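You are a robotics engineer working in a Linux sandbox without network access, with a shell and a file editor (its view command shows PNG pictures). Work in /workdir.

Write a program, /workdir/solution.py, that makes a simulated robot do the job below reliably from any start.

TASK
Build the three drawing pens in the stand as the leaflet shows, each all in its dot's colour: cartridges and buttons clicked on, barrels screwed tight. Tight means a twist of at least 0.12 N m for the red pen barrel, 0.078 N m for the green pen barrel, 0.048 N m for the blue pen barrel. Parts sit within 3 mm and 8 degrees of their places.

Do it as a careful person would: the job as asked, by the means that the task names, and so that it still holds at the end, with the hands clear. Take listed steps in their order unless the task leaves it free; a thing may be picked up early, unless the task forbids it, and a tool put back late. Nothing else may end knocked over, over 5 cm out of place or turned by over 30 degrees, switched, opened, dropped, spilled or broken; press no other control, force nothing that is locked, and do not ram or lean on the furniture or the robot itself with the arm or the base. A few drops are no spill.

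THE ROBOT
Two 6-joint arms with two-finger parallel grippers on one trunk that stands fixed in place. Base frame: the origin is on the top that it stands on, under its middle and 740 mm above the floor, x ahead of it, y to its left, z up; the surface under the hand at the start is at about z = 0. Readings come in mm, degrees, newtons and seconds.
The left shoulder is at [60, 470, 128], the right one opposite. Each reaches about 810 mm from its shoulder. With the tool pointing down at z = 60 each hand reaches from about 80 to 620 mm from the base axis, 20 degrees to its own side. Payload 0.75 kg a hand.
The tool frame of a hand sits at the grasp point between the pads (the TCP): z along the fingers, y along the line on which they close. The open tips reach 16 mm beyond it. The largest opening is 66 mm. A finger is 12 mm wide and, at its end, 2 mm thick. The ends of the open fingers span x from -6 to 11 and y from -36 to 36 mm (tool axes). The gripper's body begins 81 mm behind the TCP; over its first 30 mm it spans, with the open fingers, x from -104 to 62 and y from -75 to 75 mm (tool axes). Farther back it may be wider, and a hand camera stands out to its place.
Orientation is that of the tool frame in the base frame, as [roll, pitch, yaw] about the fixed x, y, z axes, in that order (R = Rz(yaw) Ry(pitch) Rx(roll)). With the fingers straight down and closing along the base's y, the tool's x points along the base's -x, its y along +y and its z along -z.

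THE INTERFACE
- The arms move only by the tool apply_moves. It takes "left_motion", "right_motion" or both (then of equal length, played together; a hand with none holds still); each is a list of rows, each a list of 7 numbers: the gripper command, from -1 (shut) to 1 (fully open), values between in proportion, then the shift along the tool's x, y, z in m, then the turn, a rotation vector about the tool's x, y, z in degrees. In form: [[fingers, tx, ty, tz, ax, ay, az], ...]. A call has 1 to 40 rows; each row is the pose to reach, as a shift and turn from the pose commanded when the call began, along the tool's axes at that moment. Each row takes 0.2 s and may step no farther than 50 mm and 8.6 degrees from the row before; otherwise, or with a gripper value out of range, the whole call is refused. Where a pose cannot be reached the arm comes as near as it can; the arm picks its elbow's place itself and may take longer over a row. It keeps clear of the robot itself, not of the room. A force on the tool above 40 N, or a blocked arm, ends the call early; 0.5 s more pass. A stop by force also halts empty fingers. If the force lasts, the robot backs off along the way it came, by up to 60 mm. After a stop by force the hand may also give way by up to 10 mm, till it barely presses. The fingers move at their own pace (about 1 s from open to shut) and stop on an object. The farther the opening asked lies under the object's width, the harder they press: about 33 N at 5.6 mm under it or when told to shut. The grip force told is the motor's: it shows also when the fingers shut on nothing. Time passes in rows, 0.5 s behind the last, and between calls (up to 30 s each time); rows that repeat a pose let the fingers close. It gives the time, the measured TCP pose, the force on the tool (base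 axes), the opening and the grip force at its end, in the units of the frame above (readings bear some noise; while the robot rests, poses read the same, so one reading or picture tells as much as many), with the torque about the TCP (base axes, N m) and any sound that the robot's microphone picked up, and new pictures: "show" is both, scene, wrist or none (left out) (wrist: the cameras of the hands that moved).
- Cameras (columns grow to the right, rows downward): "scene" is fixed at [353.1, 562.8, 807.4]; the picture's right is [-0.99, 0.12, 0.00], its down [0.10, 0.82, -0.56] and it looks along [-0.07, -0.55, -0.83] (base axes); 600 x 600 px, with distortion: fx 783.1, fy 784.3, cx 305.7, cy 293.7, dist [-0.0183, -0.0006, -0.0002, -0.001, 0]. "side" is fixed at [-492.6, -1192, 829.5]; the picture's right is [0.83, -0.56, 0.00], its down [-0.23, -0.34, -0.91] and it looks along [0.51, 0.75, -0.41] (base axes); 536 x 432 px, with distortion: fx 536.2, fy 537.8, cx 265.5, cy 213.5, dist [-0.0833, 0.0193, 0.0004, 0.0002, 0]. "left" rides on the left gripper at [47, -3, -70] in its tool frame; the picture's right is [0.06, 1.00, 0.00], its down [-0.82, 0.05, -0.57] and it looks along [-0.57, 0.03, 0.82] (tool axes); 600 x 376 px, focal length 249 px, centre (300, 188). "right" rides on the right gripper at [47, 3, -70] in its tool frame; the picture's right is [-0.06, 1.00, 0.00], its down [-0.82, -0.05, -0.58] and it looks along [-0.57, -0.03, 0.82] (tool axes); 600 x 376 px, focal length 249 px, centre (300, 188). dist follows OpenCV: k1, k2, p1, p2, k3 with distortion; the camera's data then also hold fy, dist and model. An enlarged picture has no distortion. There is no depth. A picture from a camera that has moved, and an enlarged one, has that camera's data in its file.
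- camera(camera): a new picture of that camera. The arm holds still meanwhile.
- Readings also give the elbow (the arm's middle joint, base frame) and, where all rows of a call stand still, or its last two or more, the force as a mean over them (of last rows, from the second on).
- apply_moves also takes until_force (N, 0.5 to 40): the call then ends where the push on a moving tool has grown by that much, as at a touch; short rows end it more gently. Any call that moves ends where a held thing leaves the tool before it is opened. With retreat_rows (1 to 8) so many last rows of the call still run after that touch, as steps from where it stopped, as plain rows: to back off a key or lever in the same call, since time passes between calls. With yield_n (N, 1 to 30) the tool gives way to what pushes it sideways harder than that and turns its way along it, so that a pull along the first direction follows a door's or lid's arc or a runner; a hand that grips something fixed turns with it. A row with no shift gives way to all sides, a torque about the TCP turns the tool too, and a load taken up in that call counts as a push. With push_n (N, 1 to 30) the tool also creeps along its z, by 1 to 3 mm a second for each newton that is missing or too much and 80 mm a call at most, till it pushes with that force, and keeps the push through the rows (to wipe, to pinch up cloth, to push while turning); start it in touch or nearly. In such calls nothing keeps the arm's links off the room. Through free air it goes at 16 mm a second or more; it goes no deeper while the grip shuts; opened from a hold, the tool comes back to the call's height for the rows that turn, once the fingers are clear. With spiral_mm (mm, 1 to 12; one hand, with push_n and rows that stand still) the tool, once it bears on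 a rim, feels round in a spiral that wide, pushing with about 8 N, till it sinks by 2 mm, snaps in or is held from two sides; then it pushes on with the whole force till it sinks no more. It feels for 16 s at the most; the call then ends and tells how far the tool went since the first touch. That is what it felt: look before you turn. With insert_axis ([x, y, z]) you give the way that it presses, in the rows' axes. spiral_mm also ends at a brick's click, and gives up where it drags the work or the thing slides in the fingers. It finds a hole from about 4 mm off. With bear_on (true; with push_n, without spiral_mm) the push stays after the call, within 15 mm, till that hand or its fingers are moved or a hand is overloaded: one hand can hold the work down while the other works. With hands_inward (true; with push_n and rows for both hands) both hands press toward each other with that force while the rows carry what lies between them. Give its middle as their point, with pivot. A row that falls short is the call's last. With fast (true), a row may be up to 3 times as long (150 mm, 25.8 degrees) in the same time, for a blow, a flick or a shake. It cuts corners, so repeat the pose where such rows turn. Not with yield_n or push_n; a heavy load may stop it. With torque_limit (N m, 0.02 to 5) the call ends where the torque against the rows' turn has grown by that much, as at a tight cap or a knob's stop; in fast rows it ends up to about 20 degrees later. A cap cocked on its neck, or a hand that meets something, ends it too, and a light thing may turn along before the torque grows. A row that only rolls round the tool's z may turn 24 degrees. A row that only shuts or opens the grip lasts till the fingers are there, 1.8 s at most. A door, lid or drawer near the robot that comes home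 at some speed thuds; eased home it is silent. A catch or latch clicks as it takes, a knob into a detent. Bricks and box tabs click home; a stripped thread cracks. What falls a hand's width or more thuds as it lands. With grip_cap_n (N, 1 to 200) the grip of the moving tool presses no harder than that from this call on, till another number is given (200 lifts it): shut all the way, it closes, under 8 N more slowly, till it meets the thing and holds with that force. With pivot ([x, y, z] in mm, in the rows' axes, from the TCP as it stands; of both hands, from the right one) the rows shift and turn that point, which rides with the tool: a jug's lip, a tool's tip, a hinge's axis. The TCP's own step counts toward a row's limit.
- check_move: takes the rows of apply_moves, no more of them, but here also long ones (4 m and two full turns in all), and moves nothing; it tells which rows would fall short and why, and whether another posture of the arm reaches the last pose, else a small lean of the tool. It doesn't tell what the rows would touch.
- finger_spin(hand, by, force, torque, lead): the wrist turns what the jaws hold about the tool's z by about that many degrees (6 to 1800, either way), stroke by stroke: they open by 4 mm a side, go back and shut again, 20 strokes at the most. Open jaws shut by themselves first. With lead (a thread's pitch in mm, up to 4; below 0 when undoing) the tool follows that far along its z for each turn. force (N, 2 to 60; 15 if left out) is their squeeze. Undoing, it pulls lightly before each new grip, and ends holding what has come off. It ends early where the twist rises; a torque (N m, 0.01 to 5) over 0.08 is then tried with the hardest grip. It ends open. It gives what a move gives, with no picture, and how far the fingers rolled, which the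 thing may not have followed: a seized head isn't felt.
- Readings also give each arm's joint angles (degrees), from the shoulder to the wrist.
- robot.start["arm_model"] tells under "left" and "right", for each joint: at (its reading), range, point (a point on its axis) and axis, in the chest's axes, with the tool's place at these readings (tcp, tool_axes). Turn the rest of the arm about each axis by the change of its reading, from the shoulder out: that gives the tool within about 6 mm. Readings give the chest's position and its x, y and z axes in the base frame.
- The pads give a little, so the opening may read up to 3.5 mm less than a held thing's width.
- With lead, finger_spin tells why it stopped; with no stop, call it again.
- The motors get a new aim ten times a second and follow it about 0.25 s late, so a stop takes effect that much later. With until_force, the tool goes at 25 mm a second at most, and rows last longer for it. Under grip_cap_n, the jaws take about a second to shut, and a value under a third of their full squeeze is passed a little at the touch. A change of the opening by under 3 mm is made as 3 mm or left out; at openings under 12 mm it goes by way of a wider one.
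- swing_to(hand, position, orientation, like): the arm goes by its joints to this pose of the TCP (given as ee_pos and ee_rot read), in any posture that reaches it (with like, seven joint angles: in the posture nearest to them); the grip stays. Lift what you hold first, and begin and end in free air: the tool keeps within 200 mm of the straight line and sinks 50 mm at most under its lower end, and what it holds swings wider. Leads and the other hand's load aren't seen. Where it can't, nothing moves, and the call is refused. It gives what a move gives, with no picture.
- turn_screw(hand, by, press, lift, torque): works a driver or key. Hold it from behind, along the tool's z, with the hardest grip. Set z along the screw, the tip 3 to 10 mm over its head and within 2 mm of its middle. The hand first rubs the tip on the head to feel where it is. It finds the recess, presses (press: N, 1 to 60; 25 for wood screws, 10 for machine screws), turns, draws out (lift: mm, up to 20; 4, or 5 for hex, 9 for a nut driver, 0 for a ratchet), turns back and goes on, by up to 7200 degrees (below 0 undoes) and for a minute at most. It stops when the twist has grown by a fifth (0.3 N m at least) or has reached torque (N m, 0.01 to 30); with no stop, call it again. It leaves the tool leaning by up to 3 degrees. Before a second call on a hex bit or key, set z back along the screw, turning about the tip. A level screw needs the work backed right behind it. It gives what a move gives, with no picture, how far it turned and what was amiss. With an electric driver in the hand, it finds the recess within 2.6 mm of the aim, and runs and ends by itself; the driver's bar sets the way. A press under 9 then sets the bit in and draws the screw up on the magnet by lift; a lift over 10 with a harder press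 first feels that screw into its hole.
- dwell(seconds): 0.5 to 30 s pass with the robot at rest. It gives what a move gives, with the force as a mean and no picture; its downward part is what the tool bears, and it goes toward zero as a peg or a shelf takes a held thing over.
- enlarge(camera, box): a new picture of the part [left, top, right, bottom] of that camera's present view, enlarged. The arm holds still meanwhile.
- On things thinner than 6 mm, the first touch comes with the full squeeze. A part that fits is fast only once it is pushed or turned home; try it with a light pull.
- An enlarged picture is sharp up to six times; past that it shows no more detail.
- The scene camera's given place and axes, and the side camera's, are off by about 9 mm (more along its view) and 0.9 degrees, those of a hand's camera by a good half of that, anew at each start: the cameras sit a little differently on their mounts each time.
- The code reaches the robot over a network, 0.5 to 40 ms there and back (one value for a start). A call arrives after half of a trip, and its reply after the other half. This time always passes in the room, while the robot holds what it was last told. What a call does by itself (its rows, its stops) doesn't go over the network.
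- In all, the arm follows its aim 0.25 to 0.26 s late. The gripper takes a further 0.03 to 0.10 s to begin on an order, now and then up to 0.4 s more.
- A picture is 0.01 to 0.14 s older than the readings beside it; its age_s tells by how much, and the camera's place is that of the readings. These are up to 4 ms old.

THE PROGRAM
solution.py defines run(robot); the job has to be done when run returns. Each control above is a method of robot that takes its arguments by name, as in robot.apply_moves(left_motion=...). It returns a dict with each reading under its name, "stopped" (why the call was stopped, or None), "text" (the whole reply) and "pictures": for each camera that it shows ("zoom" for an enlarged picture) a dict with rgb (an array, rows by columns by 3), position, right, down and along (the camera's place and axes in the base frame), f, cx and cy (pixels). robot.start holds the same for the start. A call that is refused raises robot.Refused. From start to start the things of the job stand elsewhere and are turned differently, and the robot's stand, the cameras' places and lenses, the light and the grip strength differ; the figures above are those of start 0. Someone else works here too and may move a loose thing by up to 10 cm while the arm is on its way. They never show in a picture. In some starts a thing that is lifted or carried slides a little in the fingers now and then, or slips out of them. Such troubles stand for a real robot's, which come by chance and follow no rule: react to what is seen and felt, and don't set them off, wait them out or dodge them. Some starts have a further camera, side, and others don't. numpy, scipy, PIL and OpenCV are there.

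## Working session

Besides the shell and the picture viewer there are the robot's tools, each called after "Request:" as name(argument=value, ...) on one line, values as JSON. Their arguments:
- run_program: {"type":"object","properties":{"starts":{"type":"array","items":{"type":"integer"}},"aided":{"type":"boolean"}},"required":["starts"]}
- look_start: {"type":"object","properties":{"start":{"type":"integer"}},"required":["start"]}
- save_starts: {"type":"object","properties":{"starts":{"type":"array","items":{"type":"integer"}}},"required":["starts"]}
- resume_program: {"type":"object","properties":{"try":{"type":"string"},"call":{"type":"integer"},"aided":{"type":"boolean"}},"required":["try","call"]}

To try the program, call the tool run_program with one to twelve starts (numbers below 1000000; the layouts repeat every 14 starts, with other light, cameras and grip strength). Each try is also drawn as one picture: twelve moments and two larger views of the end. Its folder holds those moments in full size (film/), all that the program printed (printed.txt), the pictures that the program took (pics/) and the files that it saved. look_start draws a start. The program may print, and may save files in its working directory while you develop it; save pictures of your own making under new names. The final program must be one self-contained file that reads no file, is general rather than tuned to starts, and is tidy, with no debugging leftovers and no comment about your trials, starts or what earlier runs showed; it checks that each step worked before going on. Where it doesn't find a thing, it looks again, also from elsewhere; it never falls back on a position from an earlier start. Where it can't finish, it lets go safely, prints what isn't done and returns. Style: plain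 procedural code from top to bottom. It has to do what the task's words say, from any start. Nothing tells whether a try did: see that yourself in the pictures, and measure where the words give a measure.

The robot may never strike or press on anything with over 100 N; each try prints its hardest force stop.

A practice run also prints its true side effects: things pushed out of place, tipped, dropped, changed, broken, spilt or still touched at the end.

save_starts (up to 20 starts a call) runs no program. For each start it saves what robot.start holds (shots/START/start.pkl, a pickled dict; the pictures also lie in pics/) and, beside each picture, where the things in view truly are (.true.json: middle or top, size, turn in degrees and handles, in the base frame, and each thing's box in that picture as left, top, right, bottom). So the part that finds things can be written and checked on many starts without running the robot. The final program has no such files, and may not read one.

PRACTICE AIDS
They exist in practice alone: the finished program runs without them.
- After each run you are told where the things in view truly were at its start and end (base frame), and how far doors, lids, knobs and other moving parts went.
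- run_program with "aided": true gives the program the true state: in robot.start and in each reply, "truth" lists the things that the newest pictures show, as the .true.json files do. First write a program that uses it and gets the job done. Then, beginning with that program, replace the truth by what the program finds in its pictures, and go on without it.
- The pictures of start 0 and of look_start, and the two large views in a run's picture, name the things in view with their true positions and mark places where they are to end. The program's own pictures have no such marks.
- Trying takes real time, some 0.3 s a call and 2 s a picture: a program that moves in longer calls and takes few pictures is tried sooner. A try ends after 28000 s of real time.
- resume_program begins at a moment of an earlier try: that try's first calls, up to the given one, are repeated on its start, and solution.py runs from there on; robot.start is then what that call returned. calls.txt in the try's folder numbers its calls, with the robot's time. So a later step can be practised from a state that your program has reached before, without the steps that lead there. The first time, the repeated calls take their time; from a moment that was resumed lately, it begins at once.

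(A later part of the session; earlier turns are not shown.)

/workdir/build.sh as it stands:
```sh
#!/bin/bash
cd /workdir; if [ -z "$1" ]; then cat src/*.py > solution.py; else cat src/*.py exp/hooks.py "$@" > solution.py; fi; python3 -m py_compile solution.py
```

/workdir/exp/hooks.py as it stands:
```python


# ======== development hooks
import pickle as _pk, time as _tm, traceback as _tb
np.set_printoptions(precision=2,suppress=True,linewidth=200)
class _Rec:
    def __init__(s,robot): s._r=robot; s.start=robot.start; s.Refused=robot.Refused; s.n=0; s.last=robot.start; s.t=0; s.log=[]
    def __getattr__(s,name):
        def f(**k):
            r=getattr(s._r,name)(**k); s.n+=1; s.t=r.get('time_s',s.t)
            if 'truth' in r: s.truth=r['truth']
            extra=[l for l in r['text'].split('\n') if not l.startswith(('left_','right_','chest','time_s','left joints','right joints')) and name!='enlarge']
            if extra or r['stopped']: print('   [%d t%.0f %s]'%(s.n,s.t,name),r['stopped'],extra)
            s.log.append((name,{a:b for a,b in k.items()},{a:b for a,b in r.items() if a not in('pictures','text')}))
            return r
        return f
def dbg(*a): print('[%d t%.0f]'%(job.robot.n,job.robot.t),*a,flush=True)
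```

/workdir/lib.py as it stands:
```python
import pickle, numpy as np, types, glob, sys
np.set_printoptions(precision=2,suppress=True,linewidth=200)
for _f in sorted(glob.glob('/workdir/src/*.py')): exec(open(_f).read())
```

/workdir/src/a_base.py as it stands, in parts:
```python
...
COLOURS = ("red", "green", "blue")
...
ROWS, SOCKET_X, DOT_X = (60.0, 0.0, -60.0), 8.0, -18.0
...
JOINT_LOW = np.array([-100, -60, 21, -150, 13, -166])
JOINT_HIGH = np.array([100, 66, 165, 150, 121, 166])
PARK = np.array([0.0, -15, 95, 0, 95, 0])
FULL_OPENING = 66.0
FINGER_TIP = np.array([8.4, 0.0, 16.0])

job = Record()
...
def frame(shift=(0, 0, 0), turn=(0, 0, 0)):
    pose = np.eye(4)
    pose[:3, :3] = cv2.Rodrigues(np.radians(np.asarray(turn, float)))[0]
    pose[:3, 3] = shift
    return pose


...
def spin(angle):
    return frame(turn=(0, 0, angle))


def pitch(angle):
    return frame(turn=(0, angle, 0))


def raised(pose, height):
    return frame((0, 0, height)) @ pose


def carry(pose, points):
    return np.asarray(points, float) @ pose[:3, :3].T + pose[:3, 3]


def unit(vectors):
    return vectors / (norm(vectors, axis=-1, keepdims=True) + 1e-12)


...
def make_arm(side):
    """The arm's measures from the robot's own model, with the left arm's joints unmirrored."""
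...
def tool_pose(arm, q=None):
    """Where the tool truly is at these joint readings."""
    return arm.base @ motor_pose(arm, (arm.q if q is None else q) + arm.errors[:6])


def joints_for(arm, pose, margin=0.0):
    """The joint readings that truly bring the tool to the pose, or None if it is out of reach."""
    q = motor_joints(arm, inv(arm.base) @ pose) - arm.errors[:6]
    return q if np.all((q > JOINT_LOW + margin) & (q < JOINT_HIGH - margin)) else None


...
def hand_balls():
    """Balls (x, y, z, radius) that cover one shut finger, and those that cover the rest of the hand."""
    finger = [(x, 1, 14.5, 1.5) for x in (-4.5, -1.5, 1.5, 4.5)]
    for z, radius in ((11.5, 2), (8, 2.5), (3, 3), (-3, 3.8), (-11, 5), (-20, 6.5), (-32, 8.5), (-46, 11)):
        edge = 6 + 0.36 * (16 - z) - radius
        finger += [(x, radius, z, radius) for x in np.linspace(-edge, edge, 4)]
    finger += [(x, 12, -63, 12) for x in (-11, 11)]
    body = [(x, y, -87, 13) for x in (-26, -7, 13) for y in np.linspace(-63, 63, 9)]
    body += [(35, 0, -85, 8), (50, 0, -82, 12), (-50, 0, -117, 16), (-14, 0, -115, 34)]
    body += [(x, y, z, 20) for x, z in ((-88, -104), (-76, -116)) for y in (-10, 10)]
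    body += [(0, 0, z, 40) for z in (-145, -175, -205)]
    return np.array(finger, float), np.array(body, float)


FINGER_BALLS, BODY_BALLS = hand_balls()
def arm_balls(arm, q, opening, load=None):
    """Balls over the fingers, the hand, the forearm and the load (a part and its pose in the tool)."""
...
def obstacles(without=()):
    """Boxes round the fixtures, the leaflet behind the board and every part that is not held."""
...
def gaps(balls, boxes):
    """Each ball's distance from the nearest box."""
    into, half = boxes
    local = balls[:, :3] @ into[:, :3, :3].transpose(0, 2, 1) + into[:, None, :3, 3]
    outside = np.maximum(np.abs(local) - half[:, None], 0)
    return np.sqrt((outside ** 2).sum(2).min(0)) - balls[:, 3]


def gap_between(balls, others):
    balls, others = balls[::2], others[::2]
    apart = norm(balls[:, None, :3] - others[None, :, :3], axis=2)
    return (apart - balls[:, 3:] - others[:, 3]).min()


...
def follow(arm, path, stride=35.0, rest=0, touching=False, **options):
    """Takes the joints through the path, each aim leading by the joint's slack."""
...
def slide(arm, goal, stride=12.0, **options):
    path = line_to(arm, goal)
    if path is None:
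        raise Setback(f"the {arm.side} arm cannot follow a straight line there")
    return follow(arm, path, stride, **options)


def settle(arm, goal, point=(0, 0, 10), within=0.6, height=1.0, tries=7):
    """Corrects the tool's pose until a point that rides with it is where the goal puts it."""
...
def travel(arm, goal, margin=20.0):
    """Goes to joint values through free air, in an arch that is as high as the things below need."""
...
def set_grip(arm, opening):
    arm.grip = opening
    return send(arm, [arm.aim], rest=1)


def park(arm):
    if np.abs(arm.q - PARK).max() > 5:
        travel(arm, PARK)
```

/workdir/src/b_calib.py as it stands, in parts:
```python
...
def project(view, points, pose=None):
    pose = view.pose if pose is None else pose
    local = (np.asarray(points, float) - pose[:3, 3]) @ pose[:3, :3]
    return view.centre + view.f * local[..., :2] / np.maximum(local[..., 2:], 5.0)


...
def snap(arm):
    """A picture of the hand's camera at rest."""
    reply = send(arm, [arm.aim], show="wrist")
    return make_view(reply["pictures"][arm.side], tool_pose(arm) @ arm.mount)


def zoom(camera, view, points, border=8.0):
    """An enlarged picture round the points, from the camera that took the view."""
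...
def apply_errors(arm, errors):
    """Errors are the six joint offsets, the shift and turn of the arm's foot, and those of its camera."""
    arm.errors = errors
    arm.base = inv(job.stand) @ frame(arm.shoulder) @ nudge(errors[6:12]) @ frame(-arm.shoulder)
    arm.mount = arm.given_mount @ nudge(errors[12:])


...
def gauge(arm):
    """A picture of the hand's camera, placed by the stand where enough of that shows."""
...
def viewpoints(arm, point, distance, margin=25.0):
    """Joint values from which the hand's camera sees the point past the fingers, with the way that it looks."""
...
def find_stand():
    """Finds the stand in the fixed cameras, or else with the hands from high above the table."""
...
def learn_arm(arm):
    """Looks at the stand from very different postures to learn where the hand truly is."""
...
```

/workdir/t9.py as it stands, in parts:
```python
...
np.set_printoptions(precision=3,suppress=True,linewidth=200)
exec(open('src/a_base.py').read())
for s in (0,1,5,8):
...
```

```bash
cd /workdir && cat >> exp/hooks.py <<'EOF'
def save_state(tag):
    d={k:v for k,v in job.__dict__.items() if k!='robot'}
    _pk.dump(d,open('state_%s.pkl'%tag,'wb')); dbg('saved',tag)
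def load_state(robot,path):
    job.__dict__.update(_pk.load(open(path,'rb'))); job.robot=_Rec(robot)
def save_view(view,name,marks=(),scale=1):
    im=cv2.resize(view.rgb[...,::-1].copy(),None,fx=scale,fy=scale,interpolation=cv2.INTER_CUBIC)
    for pts,col in marks:
        for p in project(view,np.reshape(pts,(-1,3))): cv2.circle(im,(int((p[0]*scale-.5)*16),int((p[1]*scale-.5)*16)),16,col,-1,cv2.LINE_AA,4)
    cv2.imwrite(name+'.png',im); _pk.dump(Record(**{**view.__dict__,'tints':{}}),open(name+'.view','wb'))
def setup(robot):
    job.robot=_Rec(robot); job.parts={}; job.stand=np.eye(4)
    job.arms=[make_arm(s) for s in ('left','right')]
    for arm in job.arms[::-1]: follow(arm,[np.r_[arm.q[0],PARK[1:]],PARK])
    find_stand()
    for arm in job.arms:
        learn_arm(arm); dbg(arm.side,len(arm.sightings),arm.errors); park(arm)
EOF
cat > exp/e2.py <<'EOF'
def run(robot):
    setup(robot); save_state('cal')
    L,R=job.arms
    T=frame((0,30,90),(0,0,0))@pitch(180)
    travel(L,joints_for(L,T)); set_grip(L,14); gauge(L)
    for n,(want,dist) in enumerate((((0.1,1,-0.3),130),((1,0.6,-0.3),150))):
        P=carry(tool_pose(L),(0,0,0)); mine=arm_balls(L,L.q,L.opening)
        opts=[(q,w) for q,w in viewpoints(R,P,dist,15) if gap_between(arm_balls(R,q,R.grip),mine)>25]
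        q,w=max(opts,key=lambda o:o[1]@unit(np.array(want)))
        travel(R,q); v=gauge(R); dbg(w,len(R.sightings))
        Tl=tool_pose(L)
        z=zoom('right',v,carry(Tl,[(0,0,20),(0,0,-40)])); z.tool=Tl; z.opening=L.opening; save_view(z,'finger%d'%n); save_view(v,'wide%d'%n)
    park(R); park(L)
EOF
./build.sh exp/e2.py
```

```text
(no output)
```

Request:
run_program(starts=[9,2], aided=true)

```text
start 9: the program crashed; ended at 186 s after 53 calls; force stops 0; side effects: none; picture: runs/007_start9/film.png
truly, at the start (base frame, mm): red nib unit middle [472.0, 93.0, 20.0], turned -20.0 degrees; green nib unit middle [410.0, 145.0, 20.0], turned -59.0 degrees; blue nib unit middle [256.0, 78.0, 20.0], turned 162.0 degrees; red ink cartridge middle [395.0, 210.0, 40.0], turned -90.0 degrees; red pen barrel middle [395.0, -130.0, 55.0], turned -90.0 degrees; red end button middle [385.0, -296.0, 20.0], turned 77.0 degrees; green ink cartridge middle [395.0, 320.0, 40.0], turned -90.0 degrees; green pen barrel middle [395.0, -185.0, 55.0], turned -90.0 degrees; green end button middle [284.0, -101.0, 20.0], turned 83.0 degrees; blue ink cartridge middle [395.0, 265.0, 40.0], turned -90.0 degrees; blue pen barrel middle [395.0, -240.0, 55.0], turned -90.0 degrees; blue end button middle [257.0, -228.0, 20.0], turned 161.0 degrees
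truly, at the end (base frame, mm): red nib unit middle [472.0, 93.0, 20.0], turned -20.0 degrees; green nib unit middle [410.0, 145.0, 20.0], turned -59.0 degrees; blue nib unit middle [256.0, 78.0, 20.0], turned 162.0 degrees; red ink cartridge middle [395.0, 210.0, 40.0], turned -90.0 degrees; red pen barrel middle [395.0, -130.0, 55.0], turned -90.0 degrees; red end button middle [385.0, -296.0, 20.0], turned 77.0 degrees; green ink cartridge middle [395.0, 320.0, 40.0], turned -90.0 degrees; green pen barrel middle [395.0, -185.0, 55.0], turned -90.0 degrees; green end button middle [284.0, -101.0, 20.0], turned 83.0 degrees; blue ink cartridge middle [395.0, 265.0, 40.0], turned -90.0 degrees; blue pen barrel middle [395.0, -240.0, 55.0], turned -90.0 degrees; blue end button middle [257.0, -228.0, 20.0], turned 161.0 degrees; pen stand middle [345.0, 40.0, 30.0], turned -90.0 degrees; pen parts board middle [345.0, 40.0, 19.0], turned -90.0 degrees; drawing pen set leaflet middle [614.0, 9.0, 133.0], turned -89.0 degrees
[28 t90] left 7 [ 0.1  -0.31 -0.33 -1.25  2.6   3.04 12.16  8.42 -2.13 -0.38  0.43  0.22  0.9  -4.05  5.33  0.16  0.4   0.07]
[47 t161] right 7 [ 0.07 -0.33  0.09 -1.12 -0.84  0.57  0.92  8.25 -0.31 -0.15  0.11  0.16 -3.95  1.84 -3.07 -0.09  0.05  0.12]
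[50 t178] saved cal
Traceback (most recent call last):
  File "solution.py", line 690, in run
    q,w=max(opts,key=lambda o:o[1]@unit(np.array(want)))
        ~~~^^^^^^^^^^^^^^^^^^^^^^^^^^^^^^^^^^^^^^^^^^^^^
ValueError: max() iterable argument is empty

start 2: the program crashed; ended at 176 s after 51 calls; force stops 0; side effects: none; picture: runs/007_start2/film.png
truly, at the start (base frame, mm): red nib unit middle [432.0, 145.0, 20.0], turned -61.0 degrees; green nib unit middle [444.0, -8.0, 20.0], turned -52.0 degrees; blue nib unit middle [358.0, 292.0, 20.0], turned -102.0 degrees; red ink cartridge middle [395.0, 210.0, 40.0], turned -90.0 degrees; red pen barrel middle [395.0, -130.0, 55.0], turned -90.0 degrees; red end button middle [438.0, -284.0, 20.0], turned -98.0 degrees; green ink cartridge middle [395.0, 320.0, 40.0], turned -90.0 degrees; green pen barrel middle [395.0, -185.0, 55.0], turned -90.0 degrees; green end button middle [448.0, -54.0, 20.0], turned -60.0 degrees; blue ink cartridge middle [395.0, 265.0, 40.0], turned -90.0 degrees; blue pen barrel middle [395.0, -240.0, 55.0], turned -90.0 degrees; blue end button middle [349.0, -242.0, 20.0], turned -50.0 degrees
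truly, at the end (base frame, mm): red nib unit middle [432.0, 145.0, 20.0], turned -61.0 degrees; green nib unit middle [444.0, -8.0, 20.0], turned -52.0 degrees; blue nib unit middle [358.0, 292.0, 20.0], turned -102.0 degrees; red ink cartridge middle [395.0, 210.0, 40.0], turned -90.0 degrees; red pen barrel middle [395.0, -130.0, 55.0], turned -90.0 degrees; red end button middle [438.0, -284.0, 20.0], turned -98.0 degrees; green ink cartridge middle [395.0, 320.0, 40.0], turned -90.0 degrees; green pen barrel middle [395.0, -185.0, 55.0], turned -90.0 degrees; green end button middle [448.0, -54.0, 20.0], turned -60.0 degrees; blue ink cartridge middle [395.0, 265.0, 40.0], turned -90.0 degrees; blue pen barrel middle [395.0, -240.0, 55.0], turned -90.0 degrees; blue end button middle [349.0, -242.0, 20.0], turned -50.0 degrees; pen stand middle [345.0, 40.0, 30.0], turned -90.0 degrees; pen parts board middle [345.0, 40.0, 19.0], turned -90.0 degrees; drawing pen set leaflet middle [610.0, 40.0, 133.0], turned -90.0 degrees
[26 t85] left 7 [  0.01   0.24   0.21   0.95  -2.33   3.55 -16.34  -2.61   0.02   0.06  -0.44   0.02  -0.83  -1.31   2.69  -0.6   -0.32   0.06]
[46 t159] right 7 [-0.21 -0.24 -0.24  3.37  0.07  0.16 -3.04 -4.59  0.18  0.06  0.28 -0.47  2.56  1.26  0.71  0.35 -0.01 -0.03]
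[48 t167] saved cal
Traceback (most recent call last):
  File "solution.py", line 690, in run
    q,w=max(opts,key=lambda o:o[1]@unit(np.array(want)))
        ~~~^^^^^^^^^^^^^^^^^^^^^^^^^^^^^^^^^^^^^^^^^^^^^
ValueError: max() iterable argument is empty
```

```bash
cd /workdir && tail -5 runs/007_start9/calls.txt | cut -c1-200; cat > exp/e2.py <<'EOF'
def run(robot):
    load_state(robot,'/workdir/runs/007_start9/state_cal.pkl')
    L,R=job.arms
    T=frame((0,30,90),(0,0,0))@pitch(180)
    travel(L,joints_for(L,T)); set_grip(L,14); gauge(L)
    for n,(want,dist) in enumerate((((0.0,1,-0.2),210),((1,0.6,-0.3),210))):
        P=carry(tool_pose(L),(0,0,0)); mine=arm_balls(L,L.q,L.opening)
        opts=[(q,w) for q,w in viewpoints(R,P,dist,15) if gap_between(arm_balls(R,q,R.grip),mine)>25]
        q,w=max(opts,key=lambda o:o[1]@unit(np.array(want)))
        travel(R,q); v=gauge(R); dbg(w,len(R.sightings))
        Tl=tool_pose(L)
        z=zoom('right',v,carry(Tl,[(0,0,20),(0,0,-30)])); z.tool=Tl; z.opening=L.opening; save_view(z,'finger%d'%n); save_view(v,'wide%d'%n)
    park(R); park(L)
EOF
./build.sh exp/e2.py
```

```text
49 177.1 s apply_moves
50 177.8 s apply_moves
51 184.2 s apply_moves
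52 185.7 s apply_moves
53 186.4 s apply_moves
```

Request:
resume_program(try="runs/007_start9", call=50, aided=true)

```text
start 9: the program ran to its end; ended at 217 s after 12 calls; force stops 0; side effects: none; picture: runs/008_start9/film.png
truly, at the start (base frame, mm): red nib unit middle [472.0, 93.0, 20.0], turned -20.0 degrees; green nib unit middle [410.0, 145.0, 20.0], turned -59.0 degrees; blue nib unit middle [256.0, 78.0, 20.0], turned 162.0 degrees; red ink cartridge middle [395.0, 210.0, 40.0], turned -90.0 degrees; red pen barrel middle [395.0, -130.0, 55.0], turned -90.0 degrees; red end button middle [385.0, -296.0, 20.0], turned 77.0 degrees; green ink cartridge middle [395.0, 320.0, 40.0], turned -90.0 degrees; green pen barrel middle [395.0, -185.0, 55.0], turned -90.0 degrees; green end button middle [284.0, -101.0, 20.0], turned 83.0 degrees; blue ink cartridge middle [395.0, 265.0, 40.0], turned -90.0 degrees; blue pen barrel middle [395.0, -240.0, 55.0], turned -90.0 degrees; blue end button middle [257.0, -228.0, 20.0], turned 161.0 degrees
truly, at the end (base frame, mm): red nib unit middle [472.0, 93.0, 20.0], turned -20.0 degrees; green nib unit middle [410.0, 145.0, 20.0], turned -59.0 degrees; blue nib unit middle [256.0, 78.0, 20.0], turned 162.0 degrees; red ink cartridge middle [395.0, 210.0, 40.0], turned -90.0 degrees; red pen barrel middle [395.0, -130.0, 55.0], turned -90.0 degrees; red end button middle [385.0, -296.0, 20.0], turned 77.0 degrees; green ink cartridge middle [395.0, 320.0, 40.0], turned -90.0 degrees; green pen barrel middle [395.0, -185.0, 55.0], turned -90.0 degrees; green end button middle [284.0, -101.0, 20.0], turned 83.0 degrees; blue ink cartridge middle [395.0, 265.0, 40.0], turned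 -90.0 degrees; blue pen barrel middle [395.0, -240.0, 55.0], turned -90.0 degrees; blue end button middle [257.0, -228.0, 20.0], turned 161.0 degrees
[5 t194] [-0.1   0.96 -0.25] 8
[8 t200] [ 0.8   0.53 -0.28] 9
```

```bash
cd /workdir && cat > t12.py <<'EOF'
exec(open('lib.py').read())
ims=[]
for n in (0,1):
    v=pickle.load(open(f'runs/008_start9/finger{n}.view','rb'))
    im=np.clip((v.rgb[...,::-1]/255.)**0.5*255,0,255).astype(np.uint8)
    S=2; im=cv2.resize(im,None,fx=S,fy=S,interpolation=cv2.INTER_CUBIC)
    y=-v.opening/2
    for x in range(-20,21,5):
        a,b=project(v,carry(v.tool,[(x,y,-30),(x,y,20)]))*S; cv2.line(im,tuple(a.astype(int)),tuple(b.astype(int)),(0,0,255) if x==0 else (0,200,0),1,cv2.LINE_AA)
        cv2.putText(im,str(x),tuple(b.astype(int)+(-10,15)),0,0.5,(0,0,255))
    for z in (-30,-20,-10,0,10,16):
        a,b=project(v,carry(v.tool,[(-20,y,z),(20,y,z)]))*S; cv2.line(im,tuple(a.astype(int)),tuple(b.astype(int)),(0,0,255) if z==0 else (0,200,0),1,cv2.LINE_AA)
        cv2.putText(im,str(z),tuple(b.astype(int)),0,0.5,(0,0,255))
    ims.append(im[:,200:1000]); print(v.opening)
cv2.imwrite('v/a.png',np.hstack(ims))
EOF
python3 t12.py
```

```text
14.2
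14.2
```

View /workdir/v/a.png

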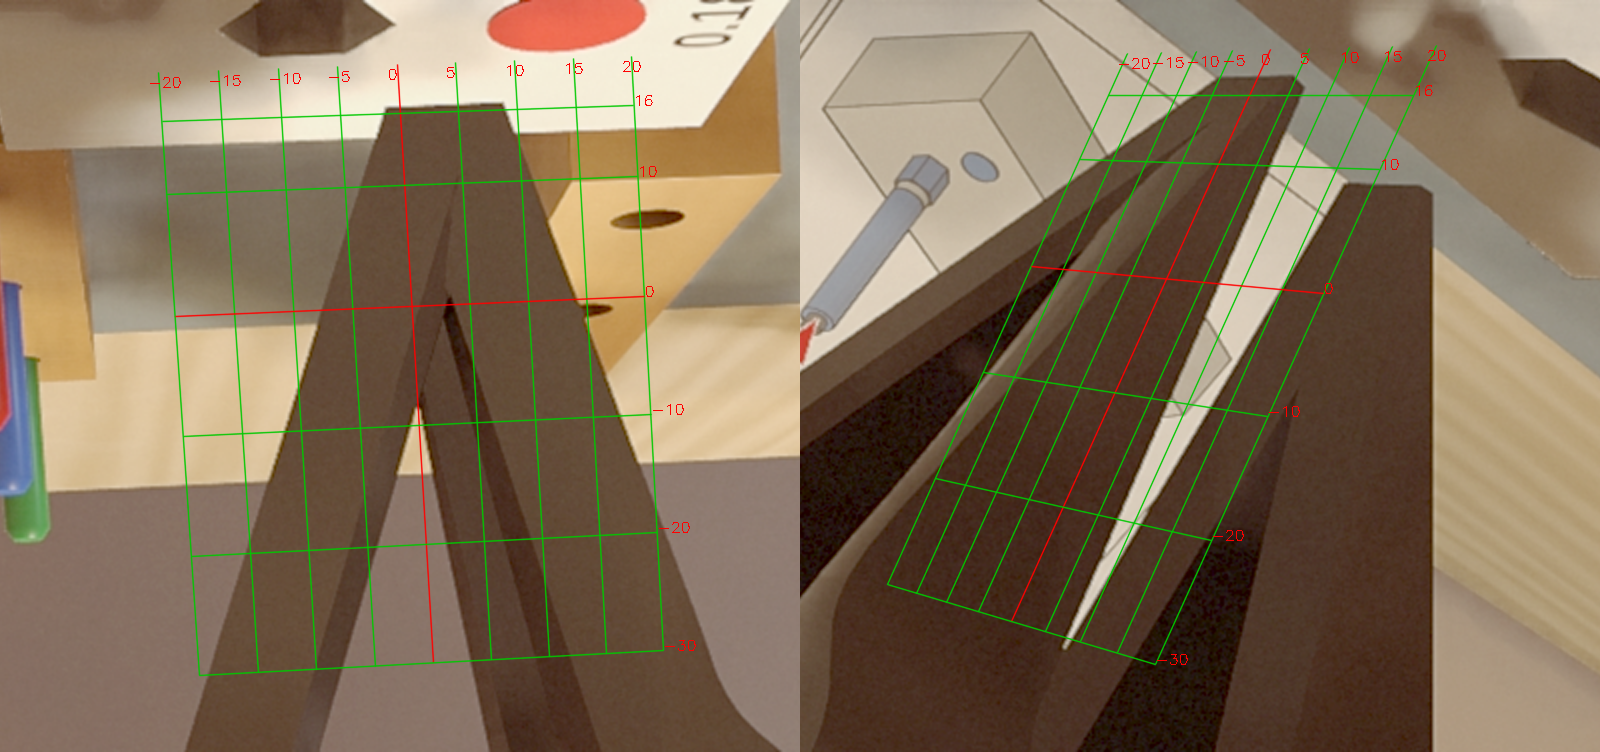

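```bash
cd /workdir
python3 - <<'EOF'
p='src/a_base.py'; s=open(p).read()
s=s.replace("""    finger = [(x, 1, 14.5, 1.5) for x in (-4.5, -1.5, 1.5, 4.5)]
    for z, radius in ((11.5, 2), (8, 2.5), (3, 3), (-3, 3.8), (-11, 5), (-20, 6.5), (-32, 8.5), (-46, 11)):
        edge = 6 + 0.36 * (16 - z) - radius
        finger += [(x, radius, z, radius) for x in np.linspace(-edge, edge, 4)]
    finger += [(x, 12, -63, 12) for x in (-11, 11)]
""","""    finger = []
    for z, radius in ((15.2, 1.2), (12, 2), (8, 2.5), (3, 3), (-3, 3.8), (-11, 5), (-20, 6.5), (-32, 8.5), (-46, 11)):
        edge = 5.2 + 0.39 * (16 - z) - radius
        finger += [(PAD_X + x, radius, z, radius) for x in np.linspace(-edge, edge, 4)]
    finger += [(PAD_X + x, 12, -63, 12) for x in (-11, 11)]
""")
s=s.replace("FINGER_TIP = np.array([8.4, 0.0, 16.0])","FINGER_TIP = np.array([8.4, 0.0, 16.0])\nPAD_X = 3.2")
open(p,'w').write(s)
EOF
cat shots/9/pics/*scene*.true.json | head -c 1500; ls shots/9/pics; cat > exp/e3.py <<'EOF'
SH={"nib":Record(low=-20,high=35,radius=8.7,seat=39),"cartridge":Record(low=0,high=48,radius=4.5,seat=67),"barrel":Record(low=0,high=78,radius=7,seat=61),"button":Record(low=0,high=15,radius=7,seat=133)}
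def tru(name):
    T={t['name']:t for t in job.robot.truth}
    return T.get(name)
def show(name):
    t=tru(name); dbg(name,None if t is None else {k:v for k,v in t.items() if k not in('name','box','boxes')})
def run(robot):
    load_state(robot,'/workdir/runs/007_start9/state_cal.pkl')
    L,R=job.arms
    r=job.robot.camera(camera='scene')
    print(r['truth'])
EOF
./build.sh exp/e3.py
```

```text
{"time_s": 0.0, "things": [{"name": "red nib unit", "centre": [472.0, 93.0, 20.0], "size": [15.0, 17.0, 55.0], "yaw": -20.0, "tilt": 90, "foot_top_z": [12.0, 27.0], "box": [216, 332, 233, 360]}, {"name": "green nib unit", "centre": [410.0, 145.0, 20.0], "size": [15.0, 17.0, 55.0], "yaw": -59.0, "tilt": 90, "foot_top_z": [12.0, 27.0], "box": [214, 375, 232, 409]}, {"name": "blue nib unit", "centre": [256.0, 78.0, 20.0], "size": [15.0, 17.0, 55.0], "yaw": 162.0, "tilt": 90, "foot_top_z": [12.0, 27.0], "box": [337, 415, 361, 449]}, {"name": "red ink cartridge", "centre": [395.0, 210.0, 40.0], "size": [9.0, 9.0, 48.0], "yaw": -90.0, "tilt": 0, "foot_top_z": [16.0, 64.0], "box": [185, 403, 195, 426]}, {"name": "red pen barrel", "centre": [395.0, -130.0, 55.0], "size": [14.0, 14.0, 78.0], "yaw": -90.0, "tilt": 0, "foot_top_z": [16.0, 94.0], "box": [371, 252, 384, 289]}, {"name": "red end button", "centre": [385.0, -296.0, 20.0], "size": [14.0, 14.0, 15.0], "yaw": 77.0, "tilt": 0, "foot_top_z": [12.0, 27.0], "box": [445, 237, 456, 249]}, {"name": "green ink cartridge", "centre": [395.0, 320.0, 40.0], "size": [9.0, 9.0, 48.0], "yaw": -90.0, "tilt": 0, "foot_top_z": [16.0, 64.0], "box": [107, 459, 120, 482]}, {"name": "green pen barrel", "centre": [395.0, -185.0, 55.0], "size": [14.0, 14.0, 78.0], "yaw": -90.0, "tilt": 0, "foot_top_z": [16.0, 94.0], "box": [395, 234, 409, 271]}, {"name":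 "green end button", "centre": [284.0, -101.0, 20.0], "size": [14.0, 14.0, 15.0], "yaw": 83.0, "til000_left.json
000_left.png
000_left.true.json
000_right.json
000_right.png
000_right.true.json
000_scene.json
000_scene.png
000_scene.true.json
000_side.json
000_side.png
000_side.true.json
```

Request:
resume_program(try="runs/007_start9", call=50, aided=true)

```text
start 9: the program ran to its end; ended at 178 s after 1 calls; force stops 0; side effects: none; picture: runs/009_start9/film.png
truly, at the start (base frame, mm): red nib unit middle [472.0, 93.0, 20.0], turned -20.0 degrees; green nib unit middle [410.0, 145.0, 20.0], turned -59.0 degrees; blue nib unit middle [256.0, 78.0, 20.0], turned 162.0 degrees; red ink cartridge middle [395.0, 210.0, 40.0], turned -90.0 degrees; red pen barrel middle [395.0, -130.0, 55.0], turned -90.0 degrees; red end button middle [385.0, -296.0, 20.0], turned 77.0 degrees; green ink cartridge middle [395.0, 320.0, 40.0], turned -90.0 degrees; green pen barrel middle [395.0, -185.0, 55.0], turned -90.0 degrees; green end button middle [284.0, -101.0, 20.0], turned 83.0 degrees; blue ink cartridge middle [395.0, 265.0, 40.0], turned -90.0 degrees; blue pen barrel middle [395.0, -240.0, 55.0], turned -90.0 degrees; blue end button middle [257.0, -228.0, 20.0], turned 161.0 degrees
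truly, at the end (base frame, mm): red nib unit middle [472.0, 93.0, 20.0], turned -20.0 degrees; green nib unit middle [410.0, 145.0, 20.0], turned -59.0 degrees; blue nib unit middle [256.0, 78.0, 20.0], turned 162.0 degrees; red ink cartridge middle [395.0, 210.0, 40.0], turned -90.0 degrees; red pen barrel middle [395.0, -130.0, 55.0], turned -90.0 degrees; red end button middle [385.0, -296.0, 20.0], turned 77.0 degrees; green ink cartridge middle [395.0, 320.0, 40.0], turned -90.0 degrees; green pen barrel middle [395.0, -185.0, 55.0], turned -90.0 degrees; green end button middle [284.0, -101.0, 20.0], turned 83.0 degrees; blue ink cartridge middle [395.0, 265.0, 40.0], turned -90.0 degrees; blue pen barrel middle [395.0, -240.0, 55.0], turned -90.0 degrees; blue end button middle [257.0, -228.0, 20.0], turned 161.0 degrees
   [1 t0 camera] None ['taken']
[{'name': 'red nib unit', 'centre': [472.0, 93.0, 20.0], 'size': [15.0, 17.0, 55.0], 'yaw': -20.0, 'tilt': 90, 'foot_top_z': [12.0, 27.0]}, {'name': 'green nib unit', 'centre': [410.0, 145.0, 20.0], 'size': [15.0, 17.0, 55.0], 'yaw': -59.0, 'tilt': 90, 'foot_top_z': [12.0, 27.0]}, {'name': 'blue nib unit', 'centre': [256.0, 78.0, 20.0], 'size': [15.0, 17.0, 55.0], 'yaw': 162.0, 'tilt': 90, 'foot_top_z': [12.0, 27.0]}, {'name': 'red ink cartridge', 'centre': [395.0, 210.0, 40.0], 'size': [9.0, 9.0, 48.0], 'yaw': -90.0, 'tilt': 0, 'foot_top_z': [16.0, 64.0]}, {'name': 'red pen barrel', 'centre': [395.0, -130.0, 55.0], 'size': [14.0, 14.0, 78.0], 'yaw': -90.0, 'tilt': 0, 'foot_top_z': [16.0, 94.0]}, {'name': 'red end button', 'centre': [385.0, -296.0, 20.0], 'size': [14.0, 14.0, 15.0], 'yaw': 77.0, 'tilt': 0, 'foot_top_z': [12.0, 27.0]}, {'name': 'green ink cartridge', 'centre': [395.0, 320.0, 40.0], 'size': [9.0,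 9.0, 48.0], 'yaw': -90.0, 'tilt': 0, 'foot_top_z': [16.0, 64.0]}, {'name': 'green pen barrel', 'centre': [395.0, -185.0, 55.0], 'size': [14.0, 14.0, 78.0], 'yaw': -90.0, 'tilt': 0, 'foot_top_z': [16.0, 94.0]}, {'name': 'green end button', 'centre': [284.0, -101.0, 20.0], 'size': [14.0, 14.0, 15.0], 'yaw': 83.0, 'tilt': 0, 'foot_top_z': [12.0, 27.0]}, {'name': 'blue ink cartridge', 'centre': [395.0, 265.0, 40.0], 'size': [9.0, 9.0, 48.0], 'yaw': -90.0, 'tilt': 0, 'foot_top_z': [16.0, 64.0]}, {'name': 'blue pen barrel', 'centre': [395.0, -240.0, 55.0], 'size': [14.0, 14.0, 78.0], 'yaw': -90.0, 'tilt': 0, 'foot_top_z': [16.0, 94.0]}, {'name': 'blue end button', 'centre': [257.0, -228.0, 20.0], 'size': [14.0, 14.0, 15.0], 'yaw': 161.0, 'tilt': 0, 'foot_top_z': [12.0, 27.0]}]
```

```bash
cd /workdir && cat > exp/ph.py <<'EOF'
SH={"nib":Record(low=-20,high=35,radius=8.7,seat=39),"cartridge":Record(low=0,high=48,radius=4.5,seat=67),"barrel":Record(low=0,high=78,radius=7,seat=61),"button":Record(low=0,high=15,radius=7,seat=133)}
NM={"nib":"nib unit","cartridge":"ink cartridge","barrel":"pen barrel","button":"end button"}
STAND=np.array([345,40,0.])
def truth(c,k):
    r=job.robot._r.camera(camera='scene'); job.robot.n+=1
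    for t in r['truth']:
        if t['name']==c+' '+NM[k]: return t
    for side in('left','right'):
        r=job.robot._r.camera(camera=side); job.robot.n+=1
        for t in r['truth']:
            if t['name']==c+' '+NM[k]: return t
def show(c,k):
    t=truth(c,k); dbg(c,k,t and (np.array(t['centre'])-STAND,t['yaw'],t['tilt'],t['foot_top_z']))
def tpose(c,k):
    t=truth(c,k); C=np.array(t['centre'])-STAND; sh=SH[k]
    if t['tilt']>45:
        C[2]=19.5; return frame(C,(0,0,t['yaw']+180))@pitch(90)@frame((0,0,-(sh.low+sh.high)/2))
    C[2]=t['foot_top_z'][0]; return frame(C)
def grasp(s,psi,th,zp): return frame((0,0,s),(0,0,psi))@pitch(180+th)@frame((-PAD_X,0,-zp))
def plan(arm,P,k,y,s,zp,ths,psis,azs):
    B=obstacles(); best=None
    for th,psi,az in itertools.product(ths,psis,azs):
        G=grasp(s,psi,th,zp); S=frame((SOCKET_X,y,SH[k].seat),(0,0,az))
        qs=[joints_for(arm,T,3) for T in (P@G,raised(P@G,45),S@G,raised(S@G,50))]
        if any(q is None for q in qs): continue
        cl=[gaps(arm_balls(arm,qs[i],2*SH[k].radius+10),B).min() for i in (0,2)]
        if min(cl)<0.3: continue
        sc=min(np.minimum(q-JOINT_LOW,JOINT_HIGH-q).min() for q in qs)
        if best is None or sc>best[0]: best=(sc,G,S,th,psi,az,cl,qs)
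    return best
def pick(arm,P,G,k):
    set_grip(arm,2*SH[k].radius+12)
    travel(arm,joints_for(arm,raised(P@G,45))); slide(arm,raised(P@G,12)); settle(arm,raised(P@G,12),tries=2); slide(arm,P@G); settle(arm,P@G,within=1.2,tries=3)
    r=set_grip(arm,0); dbg('grip',arm.opening,r[arm.side+'_finger_force'],'miss',carry(P@G,(0,0,10))-carry(tool_pose(arm),(0,0,10)))
    return inv(tool_pose(arm))@P
def observe(obs,arm,P,name,want=None):
    mine=arm_balls(arm,arm.q,arm.opening)
    opts=[(q,w) for d in (200,240) for q,w in viewpoints(obs,P,d,15) if gap_between(arm_balls(obs,q,obs.grip),mine)>35]
    y=tool_pose(arm)[:3,0]
    q,w=max(opts,key=lambda o:-abs(o[1][2]+0.45)+(0 if want is None else o[1]@want))
    travel(obs,q); job.obs=gauge(obs); return job.obs
def shot(obs,P,name,r=35):
    z=zoom(obs.side,job.obs,[P+(0,0,r),P-(0,0,r)]); save_view(z,name)
def ft(arm,tag,I):
    r=job.robot.log[-1][2]; T=tool_pose(arm)@I
    dbg(tag,'pos',T[:3,3],'axis',T[:2,2]*57.3,'aim dz',(tool_pose(arm,arm.aim)@I)[2,3]-T[2,3],'F',arm.force,'open',arm.opening)
EOF
cat > exp/e3.py <<'EOF'
def run(robot):
    load_state(robot,'/workdir/runs/007_start9/state_cal.pkl')
    L,R=job.arms
    P=tpose('green','nib'); b=plan(L,P,'nib',0,16.5,13.3,(45,),(0,180),range(0,360,60)); dbg(b and b[3:])
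    _,G,S,*_=b
    I=pick(L,P,G,'nib'); slide(L,raised(tool_pose(L),70)); show('green','nib')
    v=snap(L); save_view(v,'held_wide'); save_view(zoom('left',v,carry(tool_pose(L)@I,[(0,0,-20),(0,0,35)])),'held')
    travel(L,joints_for(L,raised(S@G,50))); gauge(L)
    observe(R,L,S[:3,3]+(0,0,25),'o')
    slide(L,raised(S@inv(I),32)); settle(L,raised(S@inv(I),32),I[:3,3]); ft(L,'hover',I); shot(R,S[:3,3]+(0,0,30),'s0'); show('green','nib')
    v=snap(L); save_view(v,'hover_wide'); save_view(zoom('left',v,carry(tool_pose(L)@I,[(0,0,-35),(0,0,35)])),'hover')
    slide(L,raised(S@inv(I),12)); settle(L,raised(S@inv(I),12),I[:3,3]); ft(L,'low',I); shot(R,S[:3,3]+(0,0,20),'s1'); show('green','nib')
    for h in (8,5,2,0,-2):
        slide(L,raised(S@inv(I),h),touching=True); ft(L,'h%d'%h,I)
    shot(R,S[:3,3]+(0,0,20),'s2'); show('green','nib')
    set_grip(L,28); show('green','nib'); slide(L,raised(tool_pose(L),60)); shot(R,S[:3,3]+(0,0,20),'s3'); show('green','nib')
    save_state('nib')
EOF
./build.sh exp/ph.py exp/e3.py
```

```text
(no output)
```

Request:
resume_program(try="runs/007_start9", call=50, aided=true)

```text
start 9: the program crashed; ended at 178 s after 1 calls; force stops 0; side effects: none; picture: runs/010_start9/film.png
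truly, at the start (base frame, mm): red nib unit middle [472.0, 93.0, 20.0], turned -20.0 degrees; green nib unit middle [410.0, 145.0, 20.0], turned -59.0 degrees; blue nib unit middle [256.0, 78.0, 20.0], turned 162.0 degrees; red ink cartridge middle [395.0, 210.0, 40.0], turned -90.0 degrees; red pen barrel middle [395.0, -130.0, 55.0], turned -90.0 degrees; red end button middle [385.0, -296.0, 20.0], turned 77.0 degrees; green ink cartridge middle [395.0, 320.0, 40.0], turned -90.0 degrees; green pen barrel middle [395.0, -185.0, 55.0], turned -90.0 degrees; green end button middle [284.0, -101.0, 20.0], turned 83.0 degrees; blue ink cartridge middle [395.0, 265.0, 40.0], turned -90.0 degrees; blue pen barrel middle [395.0, -240.0, 55.0], turned -90.0 degrees; blue end button middle [257.0, -228.0, 20.0], turned 161.0 degrees
truly, at the end (base frame, mm): red nib unit middle [472.0, 93.0, 20.0], turned -20.0 degrees; green nib unit middle [410.0, 145.0, 20.0], turned -59.0 degrees; blue nib unit middle [256.0, 78.0, 20.0], turned 162.0 degrees; red ink cartridge middle [395.0, 210.0, 40.0], turned -90.0 degrees; red pen barrel middle [395.0, -130.0, 55.0], turned -90.0 degrees; red end button middle [385.0, -296.0, 20.0], turned 77.0 degrees; green ink cartridge middle [395.0, 320.0, 40.0], turned -90.0 degrees; green pen barrel middle [395.0, -185.0, 55.0], turned -90.0 degrees; green end button middle [284.0, -101.0, 20.0], turned 83.0 degrees; blue ink cartridge middle [395.0, 265.0, 40.0], turned -90.0 degrees; blue pen barrel middle [395.0, -240.0, 55.0], turned -90.0 degrees; blue end button middle [257.0, -228.0, 20.0], turned 161.0 degrees
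[1 t0] None
Traceback (most recent call last):
  File "solution.py", line 733, in run
    _,G,S,*_=b
    ^^^^^^^^
TypeError: cannot unpack non-iterable NoneType object
```

```bash
cd /workdir && cat > t13.py <<'EOF'
exec(open('lib.py').read())
import json
exec(open('exp/ph.py').read())
def hold(th,bottom,reach,dmax=8):
    c,s=np.cos(np.radians(th)),abs(np.sin(np.radians(th)))
    d=min(dmax,(reach-5.1*abs(c))/max(s,0.01))
    return frame((0,0,bottom+d*c+5.1*s))@pitch(180+th)@frame((-PAD_X,0,d-16.3))
for s in range(14):
    st=pickle.load(open(f'shots/{s}/start.pkl','rb')); job.robot=types.SimpleNamespace(start=st)
    T={t['name']:t for f in glob.glob(f'shots/{s}/pics/*.true.json') for t in json.load(open(f))['things']}
    S=np.array([295 if s in(1,5,13) else 345,90 if s==8 else 40,0.]); job.stand=frame(S); job.parts={}
    job.arms=[make_arm(x) for x in('left','right')]
    for a in job.arms: apply_errors(a,np.zeros(18))
    B=obstacles()
    for c,y in zip(COLOURS,ROWS):
        t=T.get(c+' nib unit')
        if not t: print(s,c,'unknown'); continue
        C=np.array(t['centre'])-S; C[2]=t['foot_top_z'][0]+7.5
        P=frame(C,(0,0,t['yaw']+180))@pitch(90)@frame((0,0,-7.5))
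        res=[]
        for arm in job.arms:
            ok=[]
            for th in (40,45,50,-45,-50,-55,-60,-65,-70):
                H=hold(th,10.5,5.8); 
                def free(T):
                    q=joints_for(arm,T,0); q2=joints_for(arm,raised(T,45),0)
                    if q is None or q2 is None: return False
                    g=gaps(arm_balls(arm,q,27),B); n=2*len(FINGER_BALLS)
                    return g[:n].min()>0.5 and g[n:].min()>5
                pk=any(free(P@spin(p)@H) for p in (0,180))
                pl=sum(free(frame((8,y,39),(0,0,a))@H) for a in range(30,390,60))
                if pk and pl: ok.append(th)
                elif pk: ok.append('%d!'%th)
            res.append(ok)
        print(s,c,C,t['yaw'],res)
EOF
python3 t13.py
```

```text
0 red [105.   35.   19.5] 11.0 [[-60, -65, '-70!'], [-60]]
0 green [120.  -21.   19.5] 137.0 [[], []]
0 blue [-106.   144.    19.5] 83.0 [[40, 45, 50, -45, -50, -55, -60, -65, '-70!'], [40, 45, 50, -45, -50, -55]]
1 red [ 94.  214.   19.5] -163.0 [[], []]
1 green [129.   -4.   19.5] -122.0 [[], []]
1 blue [ 42.  356.    3.5] -124.0 [[], []]
2 red [ 87.  105.   19.5] -61.0 [[50, -55, -60, -65, '-70!'], []]
2 green [ 99.  -48.   19.5] -52.0 [[], []]
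2 blue [ 13.  252.   19.5] -102.0 [[], []]
3 red [71.  60.  19.5] 135.0 [[], []]
3 green [ -6.  134.   19.5] 11.0 [[], []]
3 blue [-123.   280.    19.5] 57.0 [[40, 45, 50, -45, -50, -55, -60, -65, '-70!'], []]
4 red [  5.  183.   19.5] -5.0 [['-70!'], []]
4 green [ 79.  197.   19.5] -105.0 [[], []]
4 blue [ 18.  290.   19.5] 47.0 [[-55, -60, -65, '-70!'], []]
5 red [93.  -6.  19.5] -1.0 [[-65, '-70!'], [-65, '-70!']]
5 green [ -9.  177.   19.5] -142.0 [[-65, '-70!'], []]
5 blue [-62.  316.   19.5] 148.0 [[], []]
6 red [ 24.  139.   19.5] -32.0 [[-60, -65, '-70!'], []]
6 green [-40.  122.   26.5] 60.0 [[], []]
6 blue [-127.   298.    19.5] -47.0 [['-70!'], []]
7 red [ 24.  223.   19.5] 113.0 [[], []]
7 green [ 12.  128.   19.5] -49.0 [[], []]
7 blue [-123.   303.    19.5] -82.0 [[40, 45, 50, -45, -50, -55, -60, -65, '-70!'], []]
8 red [-68.   19.   19.5] -87.0 [[-65, '-70!'], []]
8 green [116.  207.   19.5] -40.0 [[-55, -60, -65, '-70!'], []]
8 blue [-149.   282.    19.5] -17.0 [[], []]
9 red [127.   53.   19.5] -20.0 [[-60, -65, '-70!'], []]
9 green [ 65.  105.   19.5] -59.0 [[], []]
9 blue [-89.   38.   19.5] 162.0 [['-70!'], []]
10 red [-41.  137.   19.5] 167.0 [[], []]
10 green [-66.   47.   19.5] -136.0 [[], []]
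10 blue [ 86.  270.   19.5] 100.0 [[50, -50, -55, -60, -65, '-70!'], []]
11 red [111.   60.   19.5] 168.0 [[], []]
11 green [   6.  -151.    19.5] 131.0 [[], []]
11 blue [113.  257.   19.5] -135.0 [[], []]
12 red [145.  205.   19.5] 179.0 [[], []]
12 green [ 94.  -22.   19.5] -167.0 [[], []]
12 blue [-73.   24.   19.5] -41.0 [[40, 45, 50, -45, -50, -55, -60, -65, '-70!'], []]
13 red [ 82.  129.   19.5] -31.0 [[], []]
13 green [ -17.  -136.    19.5] -131.0 [[], []]
13 blue [-90.  260.   19.5] 123.0 [[], []]
```

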